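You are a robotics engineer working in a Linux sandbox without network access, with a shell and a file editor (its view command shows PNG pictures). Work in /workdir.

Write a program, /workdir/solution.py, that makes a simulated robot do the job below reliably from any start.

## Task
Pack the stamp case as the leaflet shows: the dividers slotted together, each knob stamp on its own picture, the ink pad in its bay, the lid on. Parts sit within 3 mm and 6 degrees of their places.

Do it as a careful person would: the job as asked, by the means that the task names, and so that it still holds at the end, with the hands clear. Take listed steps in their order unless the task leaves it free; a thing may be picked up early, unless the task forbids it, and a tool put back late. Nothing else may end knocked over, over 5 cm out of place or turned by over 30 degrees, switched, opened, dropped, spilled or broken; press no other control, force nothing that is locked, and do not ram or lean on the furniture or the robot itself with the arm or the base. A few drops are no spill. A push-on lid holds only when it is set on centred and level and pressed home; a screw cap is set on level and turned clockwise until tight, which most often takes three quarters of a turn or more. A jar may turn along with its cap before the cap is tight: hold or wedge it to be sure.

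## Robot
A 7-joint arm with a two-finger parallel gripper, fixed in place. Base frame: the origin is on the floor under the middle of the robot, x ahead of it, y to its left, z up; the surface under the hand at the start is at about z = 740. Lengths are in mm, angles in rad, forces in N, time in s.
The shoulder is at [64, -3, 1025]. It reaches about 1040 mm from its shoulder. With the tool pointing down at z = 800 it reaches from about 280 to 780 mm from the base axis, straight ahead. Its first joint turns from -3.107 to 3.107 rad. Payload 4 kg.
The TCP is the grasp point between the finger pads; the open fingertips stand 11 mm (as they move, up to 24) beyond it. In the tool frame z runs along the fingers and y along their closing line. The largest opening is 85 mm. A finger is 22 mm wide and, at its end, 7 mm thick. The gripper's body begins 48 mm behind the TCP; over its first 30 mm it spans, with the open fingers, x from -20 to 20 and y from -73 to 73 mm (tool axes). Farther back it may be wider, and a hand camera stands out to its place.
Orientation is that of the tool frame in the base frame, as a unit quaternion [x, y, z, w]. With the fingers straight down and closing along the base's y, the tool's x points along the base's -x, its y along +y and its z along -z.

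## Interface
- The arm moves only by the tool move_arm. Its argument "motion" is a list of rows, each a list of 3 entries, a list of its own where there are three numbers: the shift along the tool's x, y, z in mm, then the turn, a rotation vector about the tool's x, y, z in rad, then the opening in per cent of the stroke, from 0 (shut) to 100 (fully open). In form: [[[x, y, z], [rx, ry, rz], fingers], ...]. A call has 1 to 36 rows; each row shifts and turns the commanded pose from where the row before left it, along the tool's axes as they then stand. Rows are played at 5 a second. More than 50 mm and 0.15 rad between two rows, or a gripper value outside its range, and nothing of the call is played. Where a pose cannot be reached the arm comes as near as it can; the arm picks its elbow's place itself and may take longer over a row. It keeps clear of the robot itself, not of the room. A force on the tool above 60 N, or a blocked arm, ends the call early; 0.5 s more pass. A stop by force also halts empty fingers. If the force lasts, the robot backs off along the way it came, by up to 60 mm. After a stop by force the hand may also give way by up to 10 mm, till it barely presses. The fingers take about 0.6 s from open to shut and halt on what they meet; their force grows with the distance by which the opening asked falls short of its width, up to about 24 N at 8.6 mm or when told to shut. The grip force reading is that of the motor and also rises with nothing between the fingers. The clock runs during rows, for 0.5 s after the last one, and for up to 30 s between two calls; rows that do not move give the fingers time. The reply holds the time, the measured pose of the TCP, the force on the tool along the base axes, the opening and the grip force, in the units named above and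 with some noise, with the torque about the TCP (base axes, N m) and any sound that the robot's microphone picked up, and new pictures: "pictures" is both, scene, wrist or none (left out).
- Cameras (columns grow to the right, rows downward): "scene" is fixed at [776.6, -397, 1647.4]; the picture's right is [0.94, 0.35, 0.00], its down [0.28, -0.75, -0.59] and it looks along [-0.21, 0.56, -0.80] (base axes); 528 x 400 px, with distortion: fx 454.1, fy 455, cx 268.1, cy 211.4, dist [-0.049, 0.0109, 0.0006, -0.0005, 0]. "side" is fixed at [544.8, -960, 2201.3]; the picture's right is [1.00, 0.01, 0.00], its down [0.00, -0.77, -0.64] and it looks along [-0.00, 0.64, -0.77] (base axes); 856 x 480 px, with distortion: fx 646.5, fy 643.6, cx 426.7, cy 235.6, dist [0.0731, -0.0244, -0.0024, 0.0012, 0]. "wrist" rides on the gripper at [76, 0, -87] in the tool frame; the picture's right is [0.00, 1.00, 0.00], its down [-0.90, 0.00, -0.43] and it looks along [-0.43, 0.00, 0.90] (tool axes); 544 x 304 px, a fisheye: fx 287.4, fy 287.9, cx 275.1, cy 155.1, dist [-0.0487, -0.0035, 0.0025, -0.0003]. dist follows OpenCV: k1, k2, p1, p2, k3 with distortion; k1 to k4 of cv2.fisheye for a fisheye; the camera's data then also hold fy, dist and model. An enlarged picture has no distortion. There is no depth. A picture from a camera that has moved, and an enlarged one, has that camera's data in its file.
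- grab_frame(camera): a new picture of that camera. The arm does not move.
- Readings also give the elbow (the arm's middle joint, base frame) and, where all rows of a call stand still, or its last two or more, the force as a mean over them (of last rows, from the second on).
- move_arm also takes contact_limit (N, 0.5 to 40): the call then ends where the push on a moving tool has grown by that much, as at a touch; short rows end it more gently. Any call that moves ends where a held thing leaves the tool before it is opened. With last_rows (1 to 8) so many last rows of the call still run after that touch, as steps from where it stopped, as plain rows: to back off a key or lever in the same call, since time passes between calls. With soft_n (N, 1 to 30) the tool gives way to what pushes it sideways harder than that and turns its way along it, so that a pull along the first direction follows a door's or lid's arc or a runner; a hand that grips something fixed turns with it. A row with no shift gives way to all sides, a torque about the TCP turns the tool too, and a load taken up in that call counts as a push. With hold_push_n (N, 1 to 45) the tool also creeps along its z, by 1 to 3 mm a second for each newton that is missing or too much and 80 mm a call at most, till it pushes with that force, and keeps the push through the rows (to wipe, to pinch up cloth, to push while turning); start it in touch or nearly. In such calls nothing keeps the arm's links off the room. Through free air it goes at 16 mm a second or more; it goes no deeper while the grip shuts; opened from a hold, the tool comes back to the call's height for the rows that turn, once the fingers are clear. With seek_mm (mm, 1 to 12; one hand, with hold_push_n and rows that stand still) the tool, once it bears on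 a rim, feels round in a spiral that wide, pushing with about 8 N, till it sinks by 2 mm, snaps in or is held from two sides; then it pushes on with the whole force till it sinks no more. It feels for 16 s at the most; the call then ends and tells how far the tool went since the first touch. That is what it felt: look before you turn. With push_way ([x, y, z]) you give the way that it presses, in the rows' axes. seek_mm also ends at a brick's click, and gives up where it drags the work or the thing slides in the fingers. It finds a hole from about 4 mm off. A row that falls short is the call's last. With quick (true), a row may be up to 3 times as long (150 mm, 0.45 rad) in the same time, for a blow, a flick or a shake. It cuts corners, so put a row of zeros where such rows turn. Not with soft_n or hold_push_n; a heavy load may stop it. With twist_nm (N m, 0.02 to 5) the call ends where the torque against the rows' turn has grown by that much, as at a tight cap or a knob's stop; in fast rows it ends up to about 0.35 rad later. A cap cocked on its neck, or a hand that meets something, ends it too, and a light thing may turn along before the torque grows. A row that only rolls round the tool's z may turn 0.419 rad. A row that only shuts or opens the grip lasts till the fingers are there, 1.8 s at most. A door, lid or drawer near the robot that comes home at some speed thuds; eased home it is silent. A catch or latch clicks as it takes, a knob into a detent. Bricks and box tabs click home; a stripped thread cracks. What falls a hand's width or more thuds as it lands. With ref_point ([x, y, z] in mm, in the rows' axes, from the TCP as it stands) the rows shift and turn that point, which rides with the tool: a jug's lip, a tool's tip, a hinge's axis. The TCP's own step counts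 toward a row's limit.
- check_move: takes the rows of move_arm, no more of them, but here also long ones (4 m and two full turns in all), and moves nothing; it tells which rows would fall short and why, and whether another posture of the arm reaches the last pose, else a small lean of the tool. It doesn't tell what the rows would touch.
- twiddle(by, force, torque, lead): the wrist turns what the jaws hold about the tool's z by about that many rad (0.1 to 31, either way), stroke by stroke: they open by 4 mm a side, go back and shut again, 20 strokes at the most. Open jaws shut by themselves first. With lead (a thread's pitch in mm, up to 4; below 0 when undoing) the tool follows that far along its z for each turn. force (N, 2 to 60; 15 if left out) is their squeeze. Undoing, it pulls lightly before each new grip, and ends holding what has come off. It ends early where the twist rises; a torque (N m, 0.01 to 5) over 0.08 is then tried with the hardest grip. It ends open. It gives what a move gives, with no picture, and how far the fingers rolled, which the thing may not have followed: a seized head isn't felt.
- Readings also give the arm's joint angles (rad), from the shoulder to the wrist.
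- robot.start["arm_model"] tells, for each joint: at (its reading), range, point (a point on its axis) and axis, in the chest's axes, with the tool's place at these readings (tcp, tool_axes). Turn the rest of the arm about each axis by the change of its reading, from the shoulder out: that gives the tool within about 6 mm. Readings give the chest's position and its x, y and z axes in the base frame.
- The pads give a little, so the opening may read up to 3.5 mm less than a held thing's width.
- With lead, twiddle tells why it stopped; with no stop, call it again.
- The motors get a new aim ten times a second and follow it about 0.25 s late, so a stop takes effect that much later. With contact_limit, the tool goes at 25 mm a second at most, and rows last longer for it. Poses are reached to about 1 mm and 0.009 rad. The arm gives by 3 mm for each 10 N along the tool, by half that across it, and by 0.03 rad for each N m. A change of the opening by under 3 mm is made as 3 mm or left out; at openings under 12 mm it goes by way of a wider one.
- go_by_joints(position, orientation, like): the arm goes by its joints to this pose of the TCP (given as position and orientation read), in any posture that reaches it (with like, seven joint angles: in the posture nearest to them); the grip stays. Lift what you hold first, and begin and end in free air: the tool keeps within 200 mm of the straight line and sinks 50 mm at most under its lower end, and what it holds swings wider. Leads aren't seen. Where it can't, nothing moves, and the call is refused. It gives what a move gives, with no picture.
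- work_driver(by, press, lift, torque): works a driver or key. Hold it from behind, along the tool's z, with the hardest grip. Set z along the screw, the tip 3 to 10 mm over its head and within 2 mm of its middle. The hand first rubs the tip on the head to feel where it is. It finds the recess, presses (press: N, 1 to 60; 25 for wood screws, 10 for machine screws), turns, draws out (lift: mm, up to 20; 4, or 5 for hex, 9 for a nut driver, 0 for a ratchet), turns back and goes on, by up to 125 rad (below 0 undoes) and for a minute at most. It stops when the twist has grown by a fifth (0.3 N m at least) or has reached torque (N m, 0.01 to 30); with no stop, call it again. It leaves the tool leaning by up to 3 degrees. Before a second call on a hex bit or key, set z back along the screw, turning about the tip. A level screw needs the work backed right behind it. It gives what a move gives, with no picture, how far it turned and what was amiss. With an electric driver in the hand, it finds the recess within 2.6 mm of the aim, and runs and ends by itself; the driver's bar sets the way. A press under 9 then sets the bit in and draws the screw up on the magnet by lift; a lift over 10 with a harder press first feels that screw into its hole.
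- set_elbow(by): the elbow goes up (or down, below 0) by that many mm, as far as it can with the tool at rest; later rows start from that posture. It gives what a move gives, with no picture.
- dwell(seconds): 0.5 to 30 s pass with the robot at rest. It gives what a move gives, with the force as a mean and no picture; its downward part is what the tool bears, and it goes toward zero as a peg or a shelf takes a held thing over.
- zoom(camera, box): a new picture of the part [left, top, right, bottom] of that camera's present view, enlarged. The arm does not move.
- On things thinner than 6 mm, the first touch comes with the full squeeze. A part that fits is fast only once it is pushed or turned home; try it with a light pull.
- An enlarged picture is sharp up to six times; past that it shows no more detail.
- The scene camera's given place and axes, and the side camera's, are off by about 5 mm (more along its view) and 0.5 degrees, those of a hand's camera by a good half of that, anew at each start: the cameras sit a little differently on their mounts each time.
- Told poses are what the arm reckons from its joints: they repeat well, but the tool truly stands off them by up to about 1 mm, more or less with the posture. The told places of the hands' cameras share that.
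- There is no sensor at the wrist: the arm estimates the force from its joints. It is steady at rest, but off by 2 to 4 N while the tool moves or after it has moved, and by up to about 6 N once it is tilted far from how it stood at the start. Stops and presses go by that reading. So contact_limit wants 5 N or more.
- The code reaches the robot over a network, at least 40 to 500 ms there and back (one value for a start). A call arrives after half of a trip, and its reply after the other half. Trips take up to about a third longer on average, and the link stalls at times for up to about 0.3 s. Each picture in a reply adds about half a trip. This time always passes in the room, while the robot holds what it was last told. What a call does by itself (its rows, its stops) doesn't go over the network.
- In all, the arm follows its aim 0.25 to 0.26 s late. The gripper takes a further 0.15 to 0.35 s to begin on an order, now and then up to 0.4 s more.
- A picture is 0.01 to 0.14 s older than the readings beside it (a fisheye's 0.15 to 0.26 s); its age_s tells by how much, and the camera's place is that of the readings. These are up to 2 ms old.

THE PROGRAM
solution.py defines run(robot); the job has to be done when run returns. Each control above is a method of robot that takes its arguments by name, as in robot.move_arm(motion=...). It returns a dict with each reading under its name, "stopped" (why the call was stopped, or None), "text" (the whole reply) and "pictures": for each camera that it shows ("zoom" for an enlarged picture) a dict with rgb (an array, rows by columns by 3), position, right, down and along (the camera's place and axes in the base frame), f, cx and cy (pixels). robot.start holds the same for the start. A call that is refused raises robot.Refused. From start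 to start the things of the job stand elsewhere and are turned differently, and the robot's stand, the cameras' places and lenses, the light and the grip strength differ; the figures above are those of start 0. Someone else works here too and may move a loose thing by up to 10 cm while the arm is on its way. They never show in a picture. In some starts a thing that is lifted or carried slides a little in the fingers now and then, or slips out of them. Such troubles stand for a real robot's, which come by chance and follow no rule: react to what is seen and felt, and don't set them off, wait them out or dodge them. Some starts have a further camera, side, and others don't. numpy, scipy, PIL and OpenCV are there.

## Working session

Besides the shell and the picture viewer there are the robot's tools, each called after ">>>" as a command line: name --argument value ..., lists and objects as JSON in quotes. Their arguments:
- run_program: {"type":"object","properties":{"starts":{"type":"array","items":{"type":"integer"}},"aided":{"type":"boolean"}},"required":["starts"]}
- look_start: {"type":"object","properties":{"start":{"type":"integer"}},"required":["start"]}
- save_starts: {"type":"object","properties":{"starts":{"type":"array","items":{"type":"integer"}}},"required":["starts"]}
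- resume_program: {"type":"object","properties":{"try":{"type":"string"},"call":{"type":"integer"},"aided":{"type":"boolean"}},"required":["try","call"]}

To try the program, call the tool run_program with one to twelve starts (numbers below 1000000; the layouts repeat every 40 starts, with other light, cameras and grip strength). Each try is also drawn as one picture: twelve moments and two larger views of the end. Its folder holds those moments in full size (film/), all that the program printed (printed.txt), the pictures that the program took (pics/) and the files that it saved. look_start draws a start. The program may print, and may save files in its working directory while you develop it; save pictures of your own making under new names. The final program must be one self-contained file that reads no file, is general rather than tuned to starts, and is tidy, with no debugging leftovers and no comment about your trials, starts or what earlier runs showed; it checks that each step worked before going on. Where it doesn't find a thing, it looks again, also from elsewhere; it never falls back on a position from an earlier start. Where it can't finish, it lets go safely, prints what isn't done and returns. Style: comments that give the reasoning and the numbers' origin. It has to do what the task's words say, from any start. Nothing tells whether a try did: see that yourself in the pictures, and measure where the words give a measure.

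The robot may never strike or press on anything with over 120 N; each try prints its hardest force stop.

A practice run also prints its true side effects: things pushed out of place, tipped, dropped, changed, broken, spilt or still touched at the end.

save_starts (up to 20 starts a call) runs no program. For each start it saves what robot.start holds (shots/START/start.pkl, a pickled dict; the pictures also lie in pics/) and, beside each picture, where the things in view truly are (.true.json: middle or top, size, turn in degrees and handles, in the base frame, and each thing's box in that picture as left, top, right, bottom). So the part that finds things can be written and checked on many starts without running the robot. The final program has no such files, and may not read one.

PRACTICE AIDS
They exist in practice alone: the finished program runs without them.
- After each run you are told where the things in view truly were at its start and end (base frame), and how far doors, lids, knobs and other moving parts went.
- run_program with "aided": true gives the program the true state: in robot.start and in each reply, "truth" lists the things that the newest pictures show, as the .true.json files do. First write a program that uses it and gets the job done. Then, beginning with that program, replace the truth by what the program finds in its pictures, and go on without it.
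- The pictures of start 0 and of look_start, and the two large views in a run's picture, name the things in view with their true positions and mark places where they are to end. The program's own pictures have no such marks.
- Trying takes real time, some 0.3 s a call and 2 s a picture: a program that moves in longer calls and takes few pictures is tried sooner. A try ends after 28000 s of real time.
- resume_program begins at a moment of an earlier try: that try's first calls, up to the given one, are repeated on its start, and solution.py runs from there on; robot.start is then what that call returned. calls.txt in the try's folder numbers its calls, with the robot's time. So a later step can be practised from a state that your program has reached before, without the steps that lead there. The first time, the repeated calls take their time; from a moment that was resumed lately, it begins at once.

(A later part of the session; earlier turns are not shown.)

```bash
cd /workdir && cat /tmp/x.py && ls runs | tail -8 && wc -l src/*.py
```

```text
# dev only: drops chosen parts at a random moment of their first carry
_rng=np.random.default_rng()
def inject(job,which,share=None):
    arm=job.arm;over=job.carry_over;done=set()
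    def carry_over(goal):
        part=job.held;k=job.parts.index(part)
        if k in which and k not in done:
            job.lift()
            done.add(k);play=arm.play
            def cut(poses,*a,**o):
                arm.play=play;n=int((share or {}).get(k,_rng.uniform(0,1))*(len(poses)-3))
                poses=(poses[:n+3]+[poses[-1]]*3)[:n+3][:36]
                steps=[between(a,b) for a,b in zip([arm.aim]+poses,poses)];w=min(100,(arm.width+14)/.85)
                arm.robot.move_arm(motion=[[s[:3].tolist(),s[3:].tolist(),0 if i<n else w] for i,s in enumerate(steps)]);arm.aim=poses[-1]
                arm.grip(0);log('INJECT',part.name,n,show(arm.pose));raise Dropped
            arm.play=cut
        over(goal)
    job.carry_over=carry_over
def run_with(robot,which,share=None,upto=None):
    job=Job(robot);inject(job,which,share)
    try:
        if upto is None: job.work()
        else:
            job.prepare()
            for step in upto(job): job.pack(step)
    except Failure as f: print('Stopped',f)
    except GiveUp: print('GiveUp')
    job.let_go()
    print('missing',[p.name for p in job.parts if p not in job.case.contents] if upto is None else [p.name for s in upto(job) for p in s if p not in job.case.contents])
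def _run(robot): run_with(robot,set(_rng.choice(5,3,replace=False).tolist()+(5+_rng.choice(12,6,replace=False)).tolist()+[17,18]))
_print=print
def print(*a):
    if not str(a[0]).startswith('Trouble with'): _print(*a)
026_start47
027_start21
027_start22
028_start23
028_start24
028_start25
029_start26
029_start27
   222 src/1_parts.py
   516 src/2_vision.py
   246 src/3_fallen.py
   218 src/4_arm.py
   362 src/5_kinds.py
   566 src/6_job.py
  2130 total
```

```bash
cd /workdir && cat src/4_arm.py && head -30 runs/029_start26/log.txt
```

```text
# ---------------------------------------------------------------------------- the arm

class Failure(Exception):
    """A step didn't work; the text says how."""


class GiveUp(Exception):
    """A step of the leaflet can't be completed, so the later ones must not follow."""


class Dropped(Failure):
    def __init__(self):
        super().__init__("it slipped out of the fingers")


class Blocked(Failure):
    """Something is in the way, so there is no use in trying again at once."""


# From robot.start["arm_model"]: the shoulder, upper arm, forearm, and wrist to TCP.
SHOULDER = np.array([60.0, 0.0, 1025.0])
UPPER_ARM, FOREARM, HAND = 420.8, 314.4, 309.5
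STROKE = 85.0
FINGERS_DOWN = turn(x=np.pi)
SKYLINE = 815.0     # 8 mm over the tallest loose things: packed stamps and the lid's handle


def posture(tool):
    """With the elbow up: spare reach in mm, the wrist's bend and the hand's roll."""
    way = carry(tool, -HAND * UP) - SHOULDER
    distance = norm(way)
    at_wrist = np.arccos(np.clip((FOREARM ** 2 + distance ** 2 - UPPER_ARM ** 2)
                                 / (2 * FOREARM * distance), -1, 1))
    forearm = carry(turn(*at_wrist * unit(np.cross(UP, way))), unit(way))
    hinge = swing(forearm, tool[:3, 2])
    roll = np.arctan2(hinge @ tool[:3, 0], -hinge @ tool[:3, 1])
    return UPPER_ARM + FOREARM - distance, norm(hinge), roll


def in_reach(tool):
    """Keeps a margin to the straight and the folded arm, and to the wrist's limits of 2.04, 3.05."""
    spare, bend, roll = posture(tool)
    return 10 < spare < 450 and 0.15 < bend < 1.92 and abs(roll) < 2.75


def to_polar(tool):
    """Bearing, radius and height of the TCP, the hand's yaw from the bearing, and its lean."""
    x, y, _ = tool[:3, 3] - SHOULDER
    bearing = np.arctan2(y, x)
    facing = turn(z=-bearing) @ tool
    lean = swing(-UP, facing[:3, 2])
    roll = posture(tool)[2]
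    yaw = roll + wrap(yaw_of(turn(*-lean) @ facing) - roll)
    return np.array([bearing, np.hypot(x, y), tool[2, 3], yaw, lean[0], lean[1]])


def from_polar(bearing, radius, z, yaw, lean_x, lean_y):
    return (shift(*SHOULDER[:2]) @ turn(z=bearing) @ shift(radius, 0, z) @ turn(lean_x, lean_y)
            @ turn(z=yaw) @ FINGERS_DOWN)


def along_arc(start, goal, shares, loaded):
    """Poses on a way round the base. The hand turns the way that keeps its last joint off the
    limits. If it is loaded its lean turns along with it, so that the load stays level."""
    ends, poses = np.array([to_polar(start), to_polar(goal)]), []
    for share in shares:
        *place, yaw = (1 - share, share) @ ends[:, :4]
        leans = [turn(z=loaded * (yaw - end[3]))[:2, :2] @ end[4:] for end in ends]
        poses.append(from_polar(*place, yaw, *np.dot((1 - share, share), leans)))
    return poses


def way_back(tool, distance):
    """The shift that takes the fingers off a part: as nearly upward as their pads allow."""
    return shift(*distance * unit(UP - tool[2, 1] * tool[:3, 1]))


class Arm:
    """Moves to absolute poses and takes pictures with the hand camera."""

    def __init__(self, robot):
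        self.robot, self.reply = robot, robot.start
        self.aim = self.pose            # rows count from the commanded pose, not the measured one
        self.opening = STROKE
        self.mount = np.eye(4)
        self.lens = robot.start["pictures"]["wrist"]
        self.camera = inverse(self.pose) @ camera_pose(self.lens)

    @property
    def pose(self):
        return frame(Rotation.from_quat(self.reply["orientation"]).as_matrix(),
                     self.reply["position"])

    @property
    def width(self):
        return self.reply["grip_width"]

    @property
    def force(self):
        return np.array(self.reply["contact_force"])

    def play(self, poses, contact_limit=None):
        """Runs through the poses, one row each. Returns why it was stopped, or None."""
        options = {"contact_limit": contact_limit} if contact_limit else {}
        for first in range(0, len(poses), 36):
            batch = poses[first:first + 36]
            steps = [between(a, b) for a, b in zip([self.aim] + batch, batch)]
            self.reply = self.robot.move_arm(
                motion=[[s[:3].tolist(), s[3:].tolist(), 100 * self.opening / STROKE]
                        for s in steps], **options)
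            self.aim, stopped = batch[-1], self.reply["stopped"]
            if stopped:
                log('   STOP', self.reply["stopped"][:70], show(self.pose), self.force, self.width)  #DEV
                self.aim = self.pose
                if "left the tool" in stopped:
                    raise Dropped
                return stopped
        return None

    def straight(self, *goals, step=15.0, contact_limit=None):
        """Straight moves from goal to goal, at most `step` mm and a matching turn to a row."""
        poses = []
        for start, goal in zip((self.aim,) + goals, goals):
            way = between(start, goal)
            count = int(max(norm(way[:3]) / step, norm(way[3:]) / min(0.012 * step, 0.14))) + 1
            poses += [start @ nudge(way * (k + 1) / count) for k in range(count)]
        return self.play(poses, contact_limit)

    def is_at(self, goal, tolerance):
        miss = between(goal, self.pose)
        return max(norm(miss[:3]), 130 * norm(miss[3:])) < tolerance     # 130: half the lid

    def arc(self, goal):
        """A move round the base that starts and ends gently, and is slower with a load."""
        loaded = self.opening == 0
        for count in itertools.count(2):
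            poses = along_arc(self.aim, goal, 0.5 - 0.5 * np.cos(np.linspace(0, np.pi, count)), loaded)
            steps = np.array([between(a, b) for a, b in zip(poses, poses[1:])])
            if norm(steps[:, :3]).max() < (30 if loaded else 45) and norm(steps[:, 3:]).max() < 0.145:
                break
        # Still rows at the end: a picture is up to 0.26 s older than its readings.
        if self.play(poses[1:] + [goal] * 3):
            raise Failure("the arm was stopped on its way")
        # Turning the hand swings the elbow out, which would use up the wrist's bend in the end.
        if abs(self.reply["joint angles"][2]) > 0.7:
            self.reply = self.robot.set_elbow(by=300)
        if not self.is_at(goal, 15):    # a joint is at its limit: start anew with the elbow up
            log('   ARC MISS', six(goal, self.pose), self.reply['joint angles'], np.round(posture(goal), 2))  #DEV
            try:
                self.reply = self.robot.go_by_joints(
                    position=goal[:3, 3].tolist(),
                    orientation=Rotation.from_matrix(goal[:3, :3]).as_quat().tolist(),
                    like=[float(to_polar(goal)[0]), 0.6, 0, 1.4, 0, 1.2, float(posture(goal)[2])])
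            except self.robot.Refused:
                self.straight(self.pose, step=45)
                raise Failure("the arm didn't reach the place") from None
        if not self.is_at(goal, 1.8):   # after a stop the commanded pose is only roughly known
            self.aim = self.pose
            self.straight(goal, goal, goal)

    def settle(self, goal, points, tolerance):
        """Trims the aim until points that ride on the tool are where the goal would put them.

        The joints come to rest in steps of 0.002 rad, so each new aim is missed anew by about
        0.4 mm; the readings show by how much, and a slow move down then keeps its line.
        """
        for _ in range(14):
            pose = self.pose
            miss = norm((carry(goal, points) - carry(pose, points)) * [1, 1, 0.3]).max()
            if miss < tolerance:
                break
            twist = pose[:3, :3] @ between(pose, goal)[3:]
            self.play([frame(turn(*0.5 * twist)[:3, :3] @ self.aim[:3, :3],
                             self.aim[:3, 3] + 0.6 * (goal[:3, 3] - pose[:3, 3]))])
            tolerance *= 1.04
        log('      settle', _, miss)  #DEV

    def grip(self, opening):
        self.opening = float(np.clip(opening, 0, STROKE))
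        self.play([self.aim] * 2)

    def withdraw(self):
        """Raises the empty hand clear of everything."""
        if self.aim[2, 3] < SKYLINE + 25:
            clear = way_back(self.aim, 20) @ self.aim
            self.straight(clear, raised(clear, max(SKYLINE + 25 - clear[2, 3], 0)))

    def look(self, points=None):
        """An enlarged picture that holds the points; without any, one of 80 degrees across."""
        height, width = self.lens["rgb"].shape[:2]
        middle = np.array([self.lens["cx"], self.lens["cy"]])
        low, high = np.array([middle[0] - 172, 0]), np.array([middle[0] + 172, height])
        if points is not None:
            local = carry(inverse(self.pose @ self.camera @ self.mount), points)
            angle = np.arctan2(norm(local[:, :2]), local[:, 2])
            radius = self.lens["f"] * angle * (1 + self.lens["dist"][0] * angle ** 2)
            pixels = middle + unit(local[:, :2]) * radius[:, None]
            # The fisheye's far rim would stretch the picture until nothing is left of its middle.
            low = np.clip(pixels.min(0), [width / 2 - 185, 0], [width / 2 + 140, height - 45])
            high = np.clip(pixels.max(0), low + 45, [width / 2 + 185, height])
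        reply = self.robot.zoom(camera="wrist", box=[int(v) for v in (*low, *high)])
        return View(reply["pictures"]["zoom"], self.mount, self.pose, self.width)

    def viewpoint(self, target, distance, yaw=0.0, lean=0.0, aside=0.0, ahead=0.27):
        """A tool pose that shows the target clear of the fingers, `aside` and `ahead` rad off their
        direction. `yaw` counts from the camera facing the robot; the hand leans outward by `lean`,
        or as its reach demands."""
        x, y, _ = target - SHOULDER
        sight = self.camera[:3, 3] + distance * unit(np.array([-ahead, aside, 1]))
        for outward in sorted(np.arange(-8, 24) * 0.05, key=lambda angle: abs(angle - lean)):
            tool = from_polar(np.arctan2(y, x), np.hypot(x, y), target[2], yaw, 0, -outward)
            tool = tool @ shift(*-sight)
            tool = raised(tool, max(0.0, SKYLINE + 35 + 40 * abs(outward) - tool[2, 3]))
            if in_reach(tool):
                return tool
        raise Failure("there is no place to look from")
```

```bash
cd /workdir && ls runs/029_start26; cat runs/029_start26/printed.txt | head -20; cat runs/029_start26/calls.txt | head; cat src/6_job.py
```

```text
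calls.txt
film
film.png
log.txt
pics
printed.txt
solution.py
Traceback (most recent call last):
  File "solution.py", line 2157, in run
    try: _run(_Count(robot))
         ~~~~^^^^^^^^^^^^^^^
  File "solution.py", line 2190, in _run
    def _run(robot): run_with(robot,set(_rng.choice(5,3,replace=False).tolist()+(5+_rng.choice(12,6,replace=False)).tolist()+[17,18]))
                     ~~~~~~~~^^^^^^^^^^^^^^^^^^^^^^^^^^^^^^^^^^^^^^^^^^^^^^^^^^^^^^^^^^^^^^^^^^^^^^^^^^^^^^^^^^^^^^^^^^^^^^^^^^^^^^^^^
  File "solution.py", line 2182, in run_with
    if upto is None: job.work()
                     ~~~~~~~~^^
  File "solution.py", line 2113, in work
    self.prepare()
    ~~~~~~~~~~~~^^
  File "solution.py", line 1703, in prepare
    survey = self.survey()
  File "solution.py", line 1680, in survey
    views.append(self.look_from(from_polar(bearing, radius, z, 0, 0, -lean)))
                 ~~~~~~~~~~~~~~^^^^^^^^^^^^^^^^^^^^^^^^^^^^^^^^^^^^^^^^^^^^^
  File "solution.py", line 1669, in look_from
    self.arm.arc(tool)
1 3.3 s move_arm
2 4.2 s set_elbow
# ---------------------------------------------------------------------------- grip planning

Plan = collections.namedtuple("Plan", "grip width opening goal")    # grip: tool in the part's frame


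@functools.cache
def hand_points(opening):
    """Points at most 5 mm apart on the edges of the gripper's boxes and of the camera's."""
    points = []
    for low, high in gripper_solids(opening) + [block(22, 25, -125, -72, x=78)]:
        corners = np.array(list(itertools.product(*zip(low, high))))
        points += [corners] + [line(a, b, 3.0)[:, :3] for a, b in itertools.combinations(corners, 2)
                               if np.sum(a != b) == 1]
    return np.vstack(points)


def can_reach(tool):
    """Whether the hand can come down to this pose. At over 57 degrees of lean the wrist would
    come as low as the things on the table."""
    return tool[2, 2] < -0.55 and in_reach(tool) and in_reach(raised(tool, 70))


def has_room(part, pose, grip, opening):
    """Whether the hand would keep off everything but the part. Its last 4 mm down are left to
    touch, as the fingertips have to reach what a flat part lies on."""
    tool = pose @ grip
    points = np.vstack([carry(way_back(tool, by) @ tool, hand_points(round(opening)))
                        for by in (4, 14)])
    return points[:, 2].min() > min(MAT_Z, part.lowest(pose)) - 1 and not part.blocked(points).any()


def plan_grip(part, pinches, goals):
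    """The easiest Plan to take the part to one of `goals(grip)`, or None. The hand leans about
    its closing line, or comes in narrow, only if it has to."""
    options = []
    for (pinch, width), lean in itertools.product(pinches, np.arange(-25, 26) * 0.07):
        # Leaning lowers a corner of the 22 mm wide fingertips, and turns the pads off the spot.
        grip = (pinch @ shift(5 * np.sin(lean), 0, -9 * abs(np.sin(lean))) @ turn(y=lean)
                @ shift(z=-fingertip(width)))
        if (part.pose @ grip)[2, 2] > -0.55:
            continue
        first = posture(part.pose @ grip)[2]
        for goal in goals(grip):
            tools = part.pose @ grip, goal @ grip
            last = posture(tools[1])[2]
            # A lean that brings the camera low hides the part. At roll 0 the camera juts outward,
            # toward the leaflet behind the work.
            leans = np.array([np.pi - tilt_of(tool) + 0.4 * max(0, -tool[2, 0]) for tool in tools])
            cost = (np.sum(leans + 0.5 * leans ** 2) + 0.3 * max(0, np.cos(first))
                    + 0.02 * (first ** 2 + last ** 2 + (first - last) ** 2))
            # A narrow hold is best, near the part's middle, with the fingertips well past it.
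            cost += (width + abs(pinch[0, 3]) - 7 * abs(pinch[1, 3])) / 100
            options += [(cost + extra, Plan(grip, width, min(width + gap, STROKE), goal))
                        for gap, extra in ((14, 0), (7, 0.15))]
    usable = {}
    for _, plan in sorted(options, key=lambda option: option[0]):
        start = plan.grip.tobytes(), plan.opening
        if start not in usable:
            usable[start] = (can_reach(part.pose @ plan.grip)
                             and has_room(part, part.pose, plan.grip, plan.opening))
        tools = [raised(pose @ plan.grip, 70) for pose in (part.pose, plan.goal)]
        if (usable[start] and can_reach(plan.goal @ plan.grip)
                and all(map(in_reach, along_arc(*tools, (0.25, 0.5, 0.75), loaded=True)))
                and has_room(part, plan.goal, plan.grip, plan.width + 5)):
            log('   grip', show(plan.grip), plan.width, plan.opening, [(round(180 - np.degrees(tilt_of(end @ plan.grip))), round(posture(end @ plan.grip)[2], 1).item()) for end in (part.pose, plan.goal)], len(options))  #DEV
            return plan
    return None


# ---------------------------------------------------------------------------- the job

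class Job:
    def __init__(self, robot):
        self.arm = Arm(robot)
        # The scene camera is aimed at the work, so the search starts from its line of sight.
        scene = robot.start["pictures"]["scene"]
        x, y, _ = (scene["position"] - SHOULDER
                   + scene["along"] * (TABLE_Z - scene["position"][2]) / scene["along"][2])
        self.bearing, self.surveys = np.arctan2(y, x), 0
        self.card, self.case, self.rack = Card(), Case(), Rack()
        grid = shift(GRID_X, 0, CARD_Z)
        self.dividers = ([Divider(LONG, grid @ shift(y=y)) for y in (PITCH / 2, -PITCH / 2)]
                         + [Divider(SHORT, grid @ shift(x=x) @ turn(z=np.pi / 2))
                            for x in (-PITCH, 0, PITCH)])
        self.stamps = [Stamp(cell, self.card) for cell in range(len(CELLS))]
        self.pad, self.lid = Pad(), Lid()
        self.parts = self.dividers + self.stamps + [self.pad, self.lid]
        things = self.parts + [self.case, self.rack]
        for thing in things:
            thing.others = [other for other in things if other is not thing]
        self.held, self.in_hand = None, None    # the part in the hand, and its pose in the tool frame

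    # ---- getting to know the scene

    def look_past(self, points=None):
        """A picture in which what the held part hides counts as unseen."""
        view = self.arm.look(points)
        if self.held:
            view.screens.append((view.tool @ self.in_hand, self.held.solids))
        return view

    def look_from(self, tool, points=None):
        if not self.held:       # open fingers hide less
            self.arm.opening = STROKE
        self.arm.arc(tool)
        return self.look_past(points)

    def survey(self):
        """Pictures of everything in reach: an outer arc, then back along an inner one. Later
        surveys sweep wider, and each from other places."""
        steps = np.arange(-4, 5) + 0.4 * np.sin(self.surveys) if self.surveys else np.arange(-3, 4)
        bearings, views = self.bearing + 0.27 * steps, []
        self.surveys += 1
        for radius, z, lean in ((590, 1060, 0.5), (470, 1000, 0.2)):
            for bearing in bearings[::-1] if to_polar(self.arm.aim)[0] > self.bearing else bearings:
                views.append(self.look_from(from_polar(bearing, radius, z, 0, 0, -lean)))
        return views

    def study_card(self, case):
        """Looks into the empty case from eight sides, to calibrate the camera's mount (it is off
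        by several mm, the grooves forgive one) and to learn the twelve pictures."""
        arm, views = self.arm, []
        for yaw, distance, lean in ((0, 330, 0.1), (-1.2, 230, 0), (-2.3, 260, 0), (-0.6, 200, 0),
                                    (0, 220, 0.35), (0.6, 200, 0), (1.3, 300, 0.3), (2.3, 230, 0)):
            tool = arm.viewpoint(carry(case, (GRID_X, 0, CARD_Z)), distance, yaw, lean)
            views.append(self.look_from(tool, carry(case, rectangle(100, 75, 20, GRID_X)[:, :3])))
        mount, case, misfit = calibrate(views, calibrate(views, case)[1])
        log('cal', six(np.eye(4), mount), show(case), misfit, len(DEV['cal'][0]))  #DEV
        if misfit > 0.9:    # the arm's own error, which changes with its posture, gives up to 0.6
            raise Failure("the card in the case wasn't made out")
        self.card.learn(views, case)
        arm.mount, self.case.pose = mount, upright(case)
        self.case.shape = Shape([CASE.edges] + self.card.outlines, CASE.solids)

    def prepare(self):
        """Finds the case and, roughly, everything else."""
        for _ in range(3):
            try:
                survey = self.survey()
                for case in self.case.candidates(survey)[:1]:
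                    self.study_card(case)
            except Failure as failure:
                print(f"Looking again, as {failure}.")
            if self.case.pose is not None:
                break
        else:
            raise Failure("the case wasn't found")
        for view in survey:
            view.remount(self.arm.mount)
        self.read_stamps(survey)
        for thing in [self.pad, self.lid, self.rack] + self.stamps:
            if thing.pose is None:
                thing.pose = next(iter(thing.candidates(survey)), None)
                log(thing.name, show(thing.pose))  #DEV
        self.locate(self.rack)
        self.rack.contents, self.rack.stocked = list(self.dividers), True
        for divider, (_, y) in zip(self.dividers, RACK_SLOTS):
            divider.pose = self.rack.pose @ shift(0, y, RACK_FLOOR)

    def read_stamps(self, views, wanted=None):
        """Visits the standing stamps that distant pictures show, the nearest first, to read their
        tops. If one is wanted, those of other colours and those that are known are left out."""
        arm = self.arm
        known = [top_of(s.pose) for s in self.stamps
                 if s is not wanted and s.pose is not None and not s.rough]
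        tops = [top for top, channel in spot_stamps(views, self.card.white)
                if all(norm(top - other) > 12 for other in known)
                and (wanted is None or channel == CELL_CHANNEL[wanted.cell])]
        log('spotted', len(tops))  #DEV
        while tops:
            top = tops.pop(int(np.argmin(norm(np.array(tops) - arm.aim[:3, 3]))))
            for yaw in (0.0, 1.6):      # glare can white out a picture from one side
                view = self.look_from(arm.viewpoint(top, Stamp.distance, yaw),
                                      top + circle(35, 0, 12)[:, :3])
                found = read_stamps(view, self.card)
                for cell, pose in found.items():
                    if norm(top_of(pose) - top) < 20:
                        self.stamps[cell].pose, self.stamps[cell].rough = pose, False
                if found:
                    break
                log('   unread', top)  #DEV

    # ---- finding one thing

    def close_views(self, thing, guess):
        """Two pictures from either side of it. They give its height as well as its place."""
        arm, points = self.arm, thing.corners(guess, 10)
        yaw = wrap(2 * (yaw_of(guess) - to_polar(upright(guess) @ FINGERS_DOWN)[0])) / 2
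        sides = [(yaw, 0.3), (yaw, -0.3)]
        if isinstance(thing, Stamp) and tilt_of(guess) < 0.6:   # it is round: no need to turn
            yaw = np.clip(to_polar(arm.aim)[3], -2, 2)
            sides = [(yaw, 0), (yaw - np.copysign(1.6, yaw), 0)]
        for yaw, aside in sides:
            target = np.r_[points[:, :2].mean(0), points[:, 2].max()]
            yield self.look_from(arm.viewpoint(target, thing.distance, yaw, aside=aside), points)

    def inspect(self, thing, guess):
        """Its pose if a close look shows it near the guess, else None."""
        views = self.close_views(thing, guess)
        if isinstance(thing, Divider):
            thing.slotted = apart(guess, self.homes(thing)[0]) < 4
        return thing.refit(views if isinstance(thing, Stamp) else list(views), guess)

    def look_around(self, point):
        """Wide pictures of the place round a point, from four sides."""
        return [self.look_from(self.arm.viewpoint(np.r_[point[:2], MAT_Z], 380, yaw, ahead=0.36))
                for yaw in (-2.35, -0.8, 0.8, 2.35)]

    def guesses(self, thing):
        """Where it was last seen, then what looks like it near there, then anywhere in reach."""
        searches = [self.survey]
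        if thing.pose is not None:
            yield thing.pose
            if thing in self.case.contents:     # it may have been shifted along with the case
                self.locate(self.case)
                yield thing.pose
            searches.insert(0, functools.partial(self.look_around, thing.pose[:3, 3]))
        if thing.lost_at is not None:
            searches.insert(0, functools.partial(self.look_around, thing.lost_at))
        for look in searches:
            log('   SEARCH', thing.name)  #DEV
            views = look()
            if isinstance(thing, Stamp):
                before = thing.pose
                self.read_stamps(views, thing)
                if thing.pose is not before:
                    yield thing.pose
            yield from thing.candidates(views)

    def locate(self, thing):
        for guess in self.guesses(thing):
            pose = self.inspect(thing, guess)
            if pose is not None:
                return thing.seen_at(pose)
        raise Failure(f"the {thing.name} wasn't found")

    def glance_at_case(self):
        """Measures the case from where the hand is: the arm's own error is then the same for the
        case and for the part that is measured from there. If the case isn't there, it is searched
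        for and False is returned."""
        case = self.case
        pose = case.refit([self.look_past(case.corners(case.pose, 6))], case.pose)
        if pose is None:
            self.locate(case)
        else:
            case.seen_at(pose)
        return pose is not None

    def homes(self, part):
        return [self.case.pose @ home for home in part.homes]

    def check(self, part):
        """Finds the part and notes whether it is in its place."""
        if part in self.rack.contents:
            self.locate(self.rack)
        try:
            self.locate(part)
        finally:
            self.case.give_up(part)
        if apart(part.pose, self.homes(part)[0]) < 110:
            if part is not self.lid:
                self.glance_at_case()
            log('   OFF', part.name, six(min(self.homes(part), key=lambda p: abs(between(p, part.pose)[5])), part.pose))  #DEV
            for home in filter(part.is_at, self.homes(part)):
                part.pose, part.rough = home, False
                self.case.contents.append(part)

    # ---- the hand's steps

    def pick(self, part, plan):
        arm, tool = self.arm, part.pose @ plan.grip
        arm.opening = plan.opening
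        over = way_back(tool, 24) @ tool
        lowest = carry(over, hand_points(round(plan.opening)))[:, 2].min()
        arm.arc(raised(over, max(SKYLINE + 2 - lowest, 0)))
        if not part.rough:      # someone may have moved it while the arm was on its way
            pose = part.refit([arm.look(part.corners(part.pose, 10))], part.pose)
            if pose is None or part.gap(pose, part.pose) > 8:
                raise Failure("it is no longer where it was")
            part.pose, tool = pose, pose @ plan.grip
        if part.origin is None:
            part.origin = part.pose
        back = way_back(tool, 24)
        if not arm.straight(back @ tool, contact_limit=10 if part.rough else None):
            arm.settle(back @ tool, np.zeros((1, 3)), 0.9)
            if arm.straight(inverse(back) @ arm.aim, step=5, contact_limit=8):
                arm.straight(way_back(tool, -2.5) @ arm.aim)    # at a stop the hand gives way
        if apart(arm.pose, tool) > 5:
            raise Failure("the fingers met something")
        self.take_hold(part, plan)

    def take_hold(self, part, plan):
        arm = self.arm
        arm.grip(0)
        log('   gripped', arm.width, six(part.pose @ plan.grip, arm.pose))  #DEV
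        if not 0.55 * plan.width < arm.width < plan.width + 3:
            raise Failure("the fingers didn't close on it")
        # The pads centre the part and square it up; only a miss in their plane remains.
        miss = between(arm.pose, part.pose @ plan.grip) * [1, 0, 1, 0, 1, 0]
        self.held, self.in_hand = part, nudge(miss) @ inverse(plan.grip)
        for holder in (self.rack, self.case):
            holder.give_up(part)
        part.slotted = False

    def lift(self):
        arm = self.arm
        rise = self.held.rise(arm.pose @ self.in_hand)
        if rise > 3:
            arm.play([raised(arm.aim, share * rise) for share in (0.05, 0.15, 0.3, 0.5, 0.75, 0.92, 1)])

    def carry_over(self, goal):
        self.lift()
        # It stops 10 mm short, so that a divider's end is seen against the plain card.
        tool = raised(goal, self.held.rise(goal)) @ inverse(self.in_hand)
        self.arm.arc(shift(*-10 * tool[:2, 0]) @ tool)
        if self.arm.width < 1.2:
            raise Dropped

    def look_in_hand(self):
        """The part may have slid in the fingers. If it can't be made out, it is taken not to have."""
        arm, part = self.arm, self.held
        guess = arm.pose @ self.in_hand
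        pose = part.refit([arm.look(part.corners(guess, 10))], guess)
        log('   in hand', part.name, arm.width, 'UNSEEN' if pose is None else six(self.in_hand, inverse(arm.pose) @ pose))  #DEV
        if pose is not None:
            self.in_hand = inverse(arm.pose) @ pose

    def lower(self, poses):
        """Lines the held part up at the first pose and takes it through the others, until
        something stops it. Returns the height that it gets down to."""
        arm = self.arm
        above, *onward = [pose @ inverse(self.in_hand) for pose in poses]
        arm.straight(raised(above, max(arm.aim[2, 3] - above[2, 3], 0)))
        if not arm.straight(above, step=5, contact_limit=8):
            arm.settle(above, self.held.corners(self.in_hand)[::2], self.held.aim)
            trim = arm.aim @ inverse(above)
            arm.straight(*(trim @ pose for pose in onward), step=2.5, contact_limit=15)
        if arm.width < 1.2:
            raise Dropped
        log('   down', six(poses[-1], arm.pose @ self.in_hand), arm.force)  #DEV
        return (arm.pose @ self.in_hand)[2, 3]

    def release(self, pose):
        self.arm.grip(self.arm.width + 7)
        self.held.pose, self.held = pose, None
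        self.arm.withdraw()

    def set_down(self, pose):
        self.carry_over(pose)
        self.lower([raised(pose, 14), raised(pose, -3)])

    def let_go(self):
        """Frees the hand after a failure. A part that is still held goes back where it was."""
        arm, part = self.arm, self.held
        if part and arm.width > 1.2:
            try:
                self.set_down(part.pose)
            except Failure as failure:
                print(f"Trouble putting the {part.name} back: {failure}.")
        if part:
            # The hand has gone on a little since the slip.
            back = part.pose[:3, 3] - arm.pose[:3, 3]
            part.lost_at = arm.pose[:3, 3] + back * min(1, 40 / (norm(back[:2]) + 1))
            self.release(part.pose)
        elif arm.opening == 0:
            arm.grip(arm.width + 7)
        arm.withdraw()

    # ---- moving one part

    def place(self, goal):
        """Takes the held part to its home. If it catches there, it is lifted, looked at again and
        tried a little differently."""
        part, home = self.held, inverse(self.case.pose) @ goal
        for tries in range(6):
            if tries == 3 and isinstance(part, Divider):
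                home = inverse(self.case.pose) @ self.regrip()
            self.carry_over(self.case.pose @ home)
            if part is not self.lid and not self.glance_at_case():      # the lid hides the case
                self.carry_over(self.case.pose @ home)
            self.look_in_hand()
            goal = self.case.pose @ home
            way = [goal @ pose for pose in part.way_in(inverse(self.in_hand), tries)]
            if self.lower(way) < goal[2, 3] + 3.5:
                return self.release(goal)
        raise Blocked("it didn't go in")

    def regrip(self):
        """Stands the held divider on the rack's rails between loose fingers, which squares it up,
        and takes the grip for packing. Returns the home that goes with that grip."""
        arm, divider = self.arm, self.held
        divider.pose = self.rack.free_spot()

        def way_round(grip):    # so that the hand needn't turn between the old grip and the new
            return divider.pose if grip[0, 0] * self.in_hand[0, 0] > 0 else divider.pose @ HALF_TURN

        pinches = [(pinch, width) for pinch, width in divider.pinches()
                   if can_reach(way_round(pinch) @ inverse(self.in_hand))]
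        plan = plan_grip(divider, pinches, lambda _: self.homes(divider))
        if plan is None:
            raise Failure("there is no room on the rack")
        self.set_down(way_round(plan.grip))
        arm.grip(12)
        arm.straight(divider.pose @ plan.grip, step=5)
        self.take_hold(divider, plan)
        divider.rough = False
        return plan.goal

    def topple(self):
        """Changes the hold on a divider from its edges to its faces: with the hand pointing a little
        upward, it stands on the lower pad and falls flat on it when the fingers open."""
        arm = self.arm
        palm = -np.sign(self.in_hand[2, 1])     # on which side of the divider the palm is
        bearing, radius, *_ = to_polar(self.rack.pose @ FINGERS_DOWN)   # a fall does no harm there
        tool = min((shift(*SHOULDER[:2]) @ turn(z=bearing) @ shift(np.clip(radius, 630, 720), 0, 990)
                    @ turn(z=heading + palm * np.pi / 2) @ turn(x=-palm * 0.3) @ inverse(self.in_hand)
                    for heading in (1.0, -1.0)), key=lambda tool: abs(posture(tool)[2]))
        high = from_polar(bearing, 600, 950, to_polar(tool)[3], 0, 0)
        self.lift()
        arm.arc(high)
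        arm.arc(tool)
        arm.look()  #DEV
        arm.grip(DIVIDER_HEIGHT + 8)
        arm.look()  #DEV
        arm.grip(0)
        arm.look()  #DEV
        log('   toppled', arm.width, arm.reply['joint angles'])  #DEV
        arm.arc(high)
        if arm.width > 2 * DIVIDER_THICK:
            raise Failure("it didn't turn in the fingers")
        self.in_hand = shift(y=-self.in_hand[1, 3]) @ self.in_hand @ turn(x=-palm * np.pi / 2)

    def recover(self, divider):
        """Packs a fallen divider: by its faces if it stands on its edge, else by its edges. Where
        the fingers can't get a deep and square hold on these, it is laid on the rack first."""
        self.locate(self.rack)
        spot = self.rack.free_spot()
        plan = plan_grip(divider, divider.face_pinches(), lambda _: [spot, spot @ HALF_TURN])
        plan = plan or plan_grip(divider, divider.edge_pinches(),
                                 lambda grip: [divider.pose] if abs(grip[0, 2]) < 0.2 else [])
        if plan is None:
            return self.set_aside(divider)
        self.pick(divider, plan)
        if plan.width > DIVIDER_THICK:
            self.topple()
        return self.place(self.regrip())

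    def free_places(self, part):
        """Level places to put the part down: on the rack, or where such parts stood at first."""
        if isinstance(part, Divider):
            return [self.rack.free_spot() @ shift(y=y) for y in (0, 10)]
        places = [part.origin]
        if isinstance(part, Stamp):
            self.locate(self.rack)
            places = ([self.rack.pose @ shift(0, 15, RACK_FLOOR)] + places
                      + [stamp.origin for stamp in self.stamps if stamp in self.case.contents])
        return [place for place in places if place is not None and tilt_of(place) < 0.1
                and not part.blocked(carry(place, circle(FOOT_RADIUS - 3, 10)[:, :3])).any()]

    def park(self, part):
        """Puts the part down where there is room: standing if the hand can do that, else lying.
        False if it can't be gripped."""
        def goals(place, standing, grip):
            poses = [place @ rest for rest in part.rests(grip, standing) if (rest @ grip)[2, 2] < -0.55]
            return [raised(pose, place[2, 3] - part.lowest(pose)) for pose in poses]

        places = self.free_places(part)[:4]
        for standing, place in itertools.product((True, False), places):
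            plan = plan_grip(part, part.all_pinches(), functools.partial(goals, place, standing))
            if plan:
                log('   PARK', standing, show(plan.goal))  #DEV
                self.pick(part, plan)
                self.set_down(plan.goal)
                self.release(shift(*place[:3, 3]) @ turn(z=yaw_of(plan.goal)) if standing
                             else plan.goal)
                return True
        return False

    def set_aside(self, part):
        """Parks the part or, if there is no room for the fingers, the stamp that is nearest to it."""
        def distance(stamp):
            return norm(top_of(stamp.pose) - part.corners(part.pose).mean(0))

        if self.park(part):
            return
        for stamp in sorted(set(self.stamps) & set(part.neighbours()), key=distance):
            if distance(stamp) < 90:
                self.locate(stamp)
                if self.park(stamp):
                    return
        raise Blocked("there is no room to grip it")

    def move(self, part):
        """Takes the part home or, if it can't be held for that as it lies, a step toward that."""
        if part.rough:
            return self.recover(part) if isinstance(part, Divider) else self.set_aside(part)
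        close = [home for home in self.homes(part) if part.gap(part.pose, home) < 7]
        plan = plan_grip(part, part.pinches(), lambda _: close or self.homes(part))
        if plan is None:
            return self.set_aside(part)
        self.pick(part, plan)
        # What is nearly in is only pushed home: lifting a divider would take those across it along.
        if close and self.lower([part.pose, raised(plan.goal, -2.5)]) < plan.goal[2, 3] + 1.5:
            return self.release(plan.goal)
        return self.place(plan.goal)

    # ---- the whole job

    def attempt(self, step, part):
        """Runs a step on a part. If that fails, the hand is freed and the Failure is returned."""
        try:
            step(part)
            return None
        except Failure as failure:
            log('FAIL', part.name, failure)  #DEV
            print(f"Trouble with the {part.name}: {failure}.")
            self.let_go()
            return failure

    def put_in(self, part, move):
        """Moves the part until a look shows it in its place, six times at the most."""
        log(part.name)  #DEV
        for moves_left in range(6, -1, -1):
            if (self.attempt(self.check, part) or part in self.case.contents or not moves_left
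                    or isinstance(self.attempt(move, part), Blocked)):
                break

    def pack(self, parts, move=None):
        """Sees to it that the parts are in their places. One that gives trouble is tried again
        after the others, which may have been in its way."""
        left = parts
        for _ in range(3):
            for part in left:
                self.put_in(part, move or self.move)
            left = [part for part in parts if part not in self.case.contents]
        if left:
            raise GiveUp

    def close(self, lid):
        """The lid goes on only right after a look at all that it is to cover. So if it has fallen
        on the case, it is set aside first."""
        covered = self.stamps + [self.pad]
        if any(map(lid.covers, covered)):
            return self.set_aside(lid)
        self.pack(covered)
        return self.move(lid)

    def work(self):
        self.prepare()
        long, short = self.dividers[:2], self.dividers[2:]
        for step in (long, short, long, self.stamps, [self.pad]):   # a short one may lift a long one
            self.pack(step)
        self.pack([self.lid], self.close)


def run(robot):
    job = Job(robot)
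    try:
        job.work()
    except Failure as failure:
        print(f"Stopped, as {failure}.")
    except GiveUp:
        print("Stopped, as a step of the leaflet couldn't be completed.")
    job.let_go()
    missing = [part.name for part in job.parts if part not in job.case.contents]
    print(f"Not in place: {', '.join(missing)}." if missing else "The case is packed.")
```

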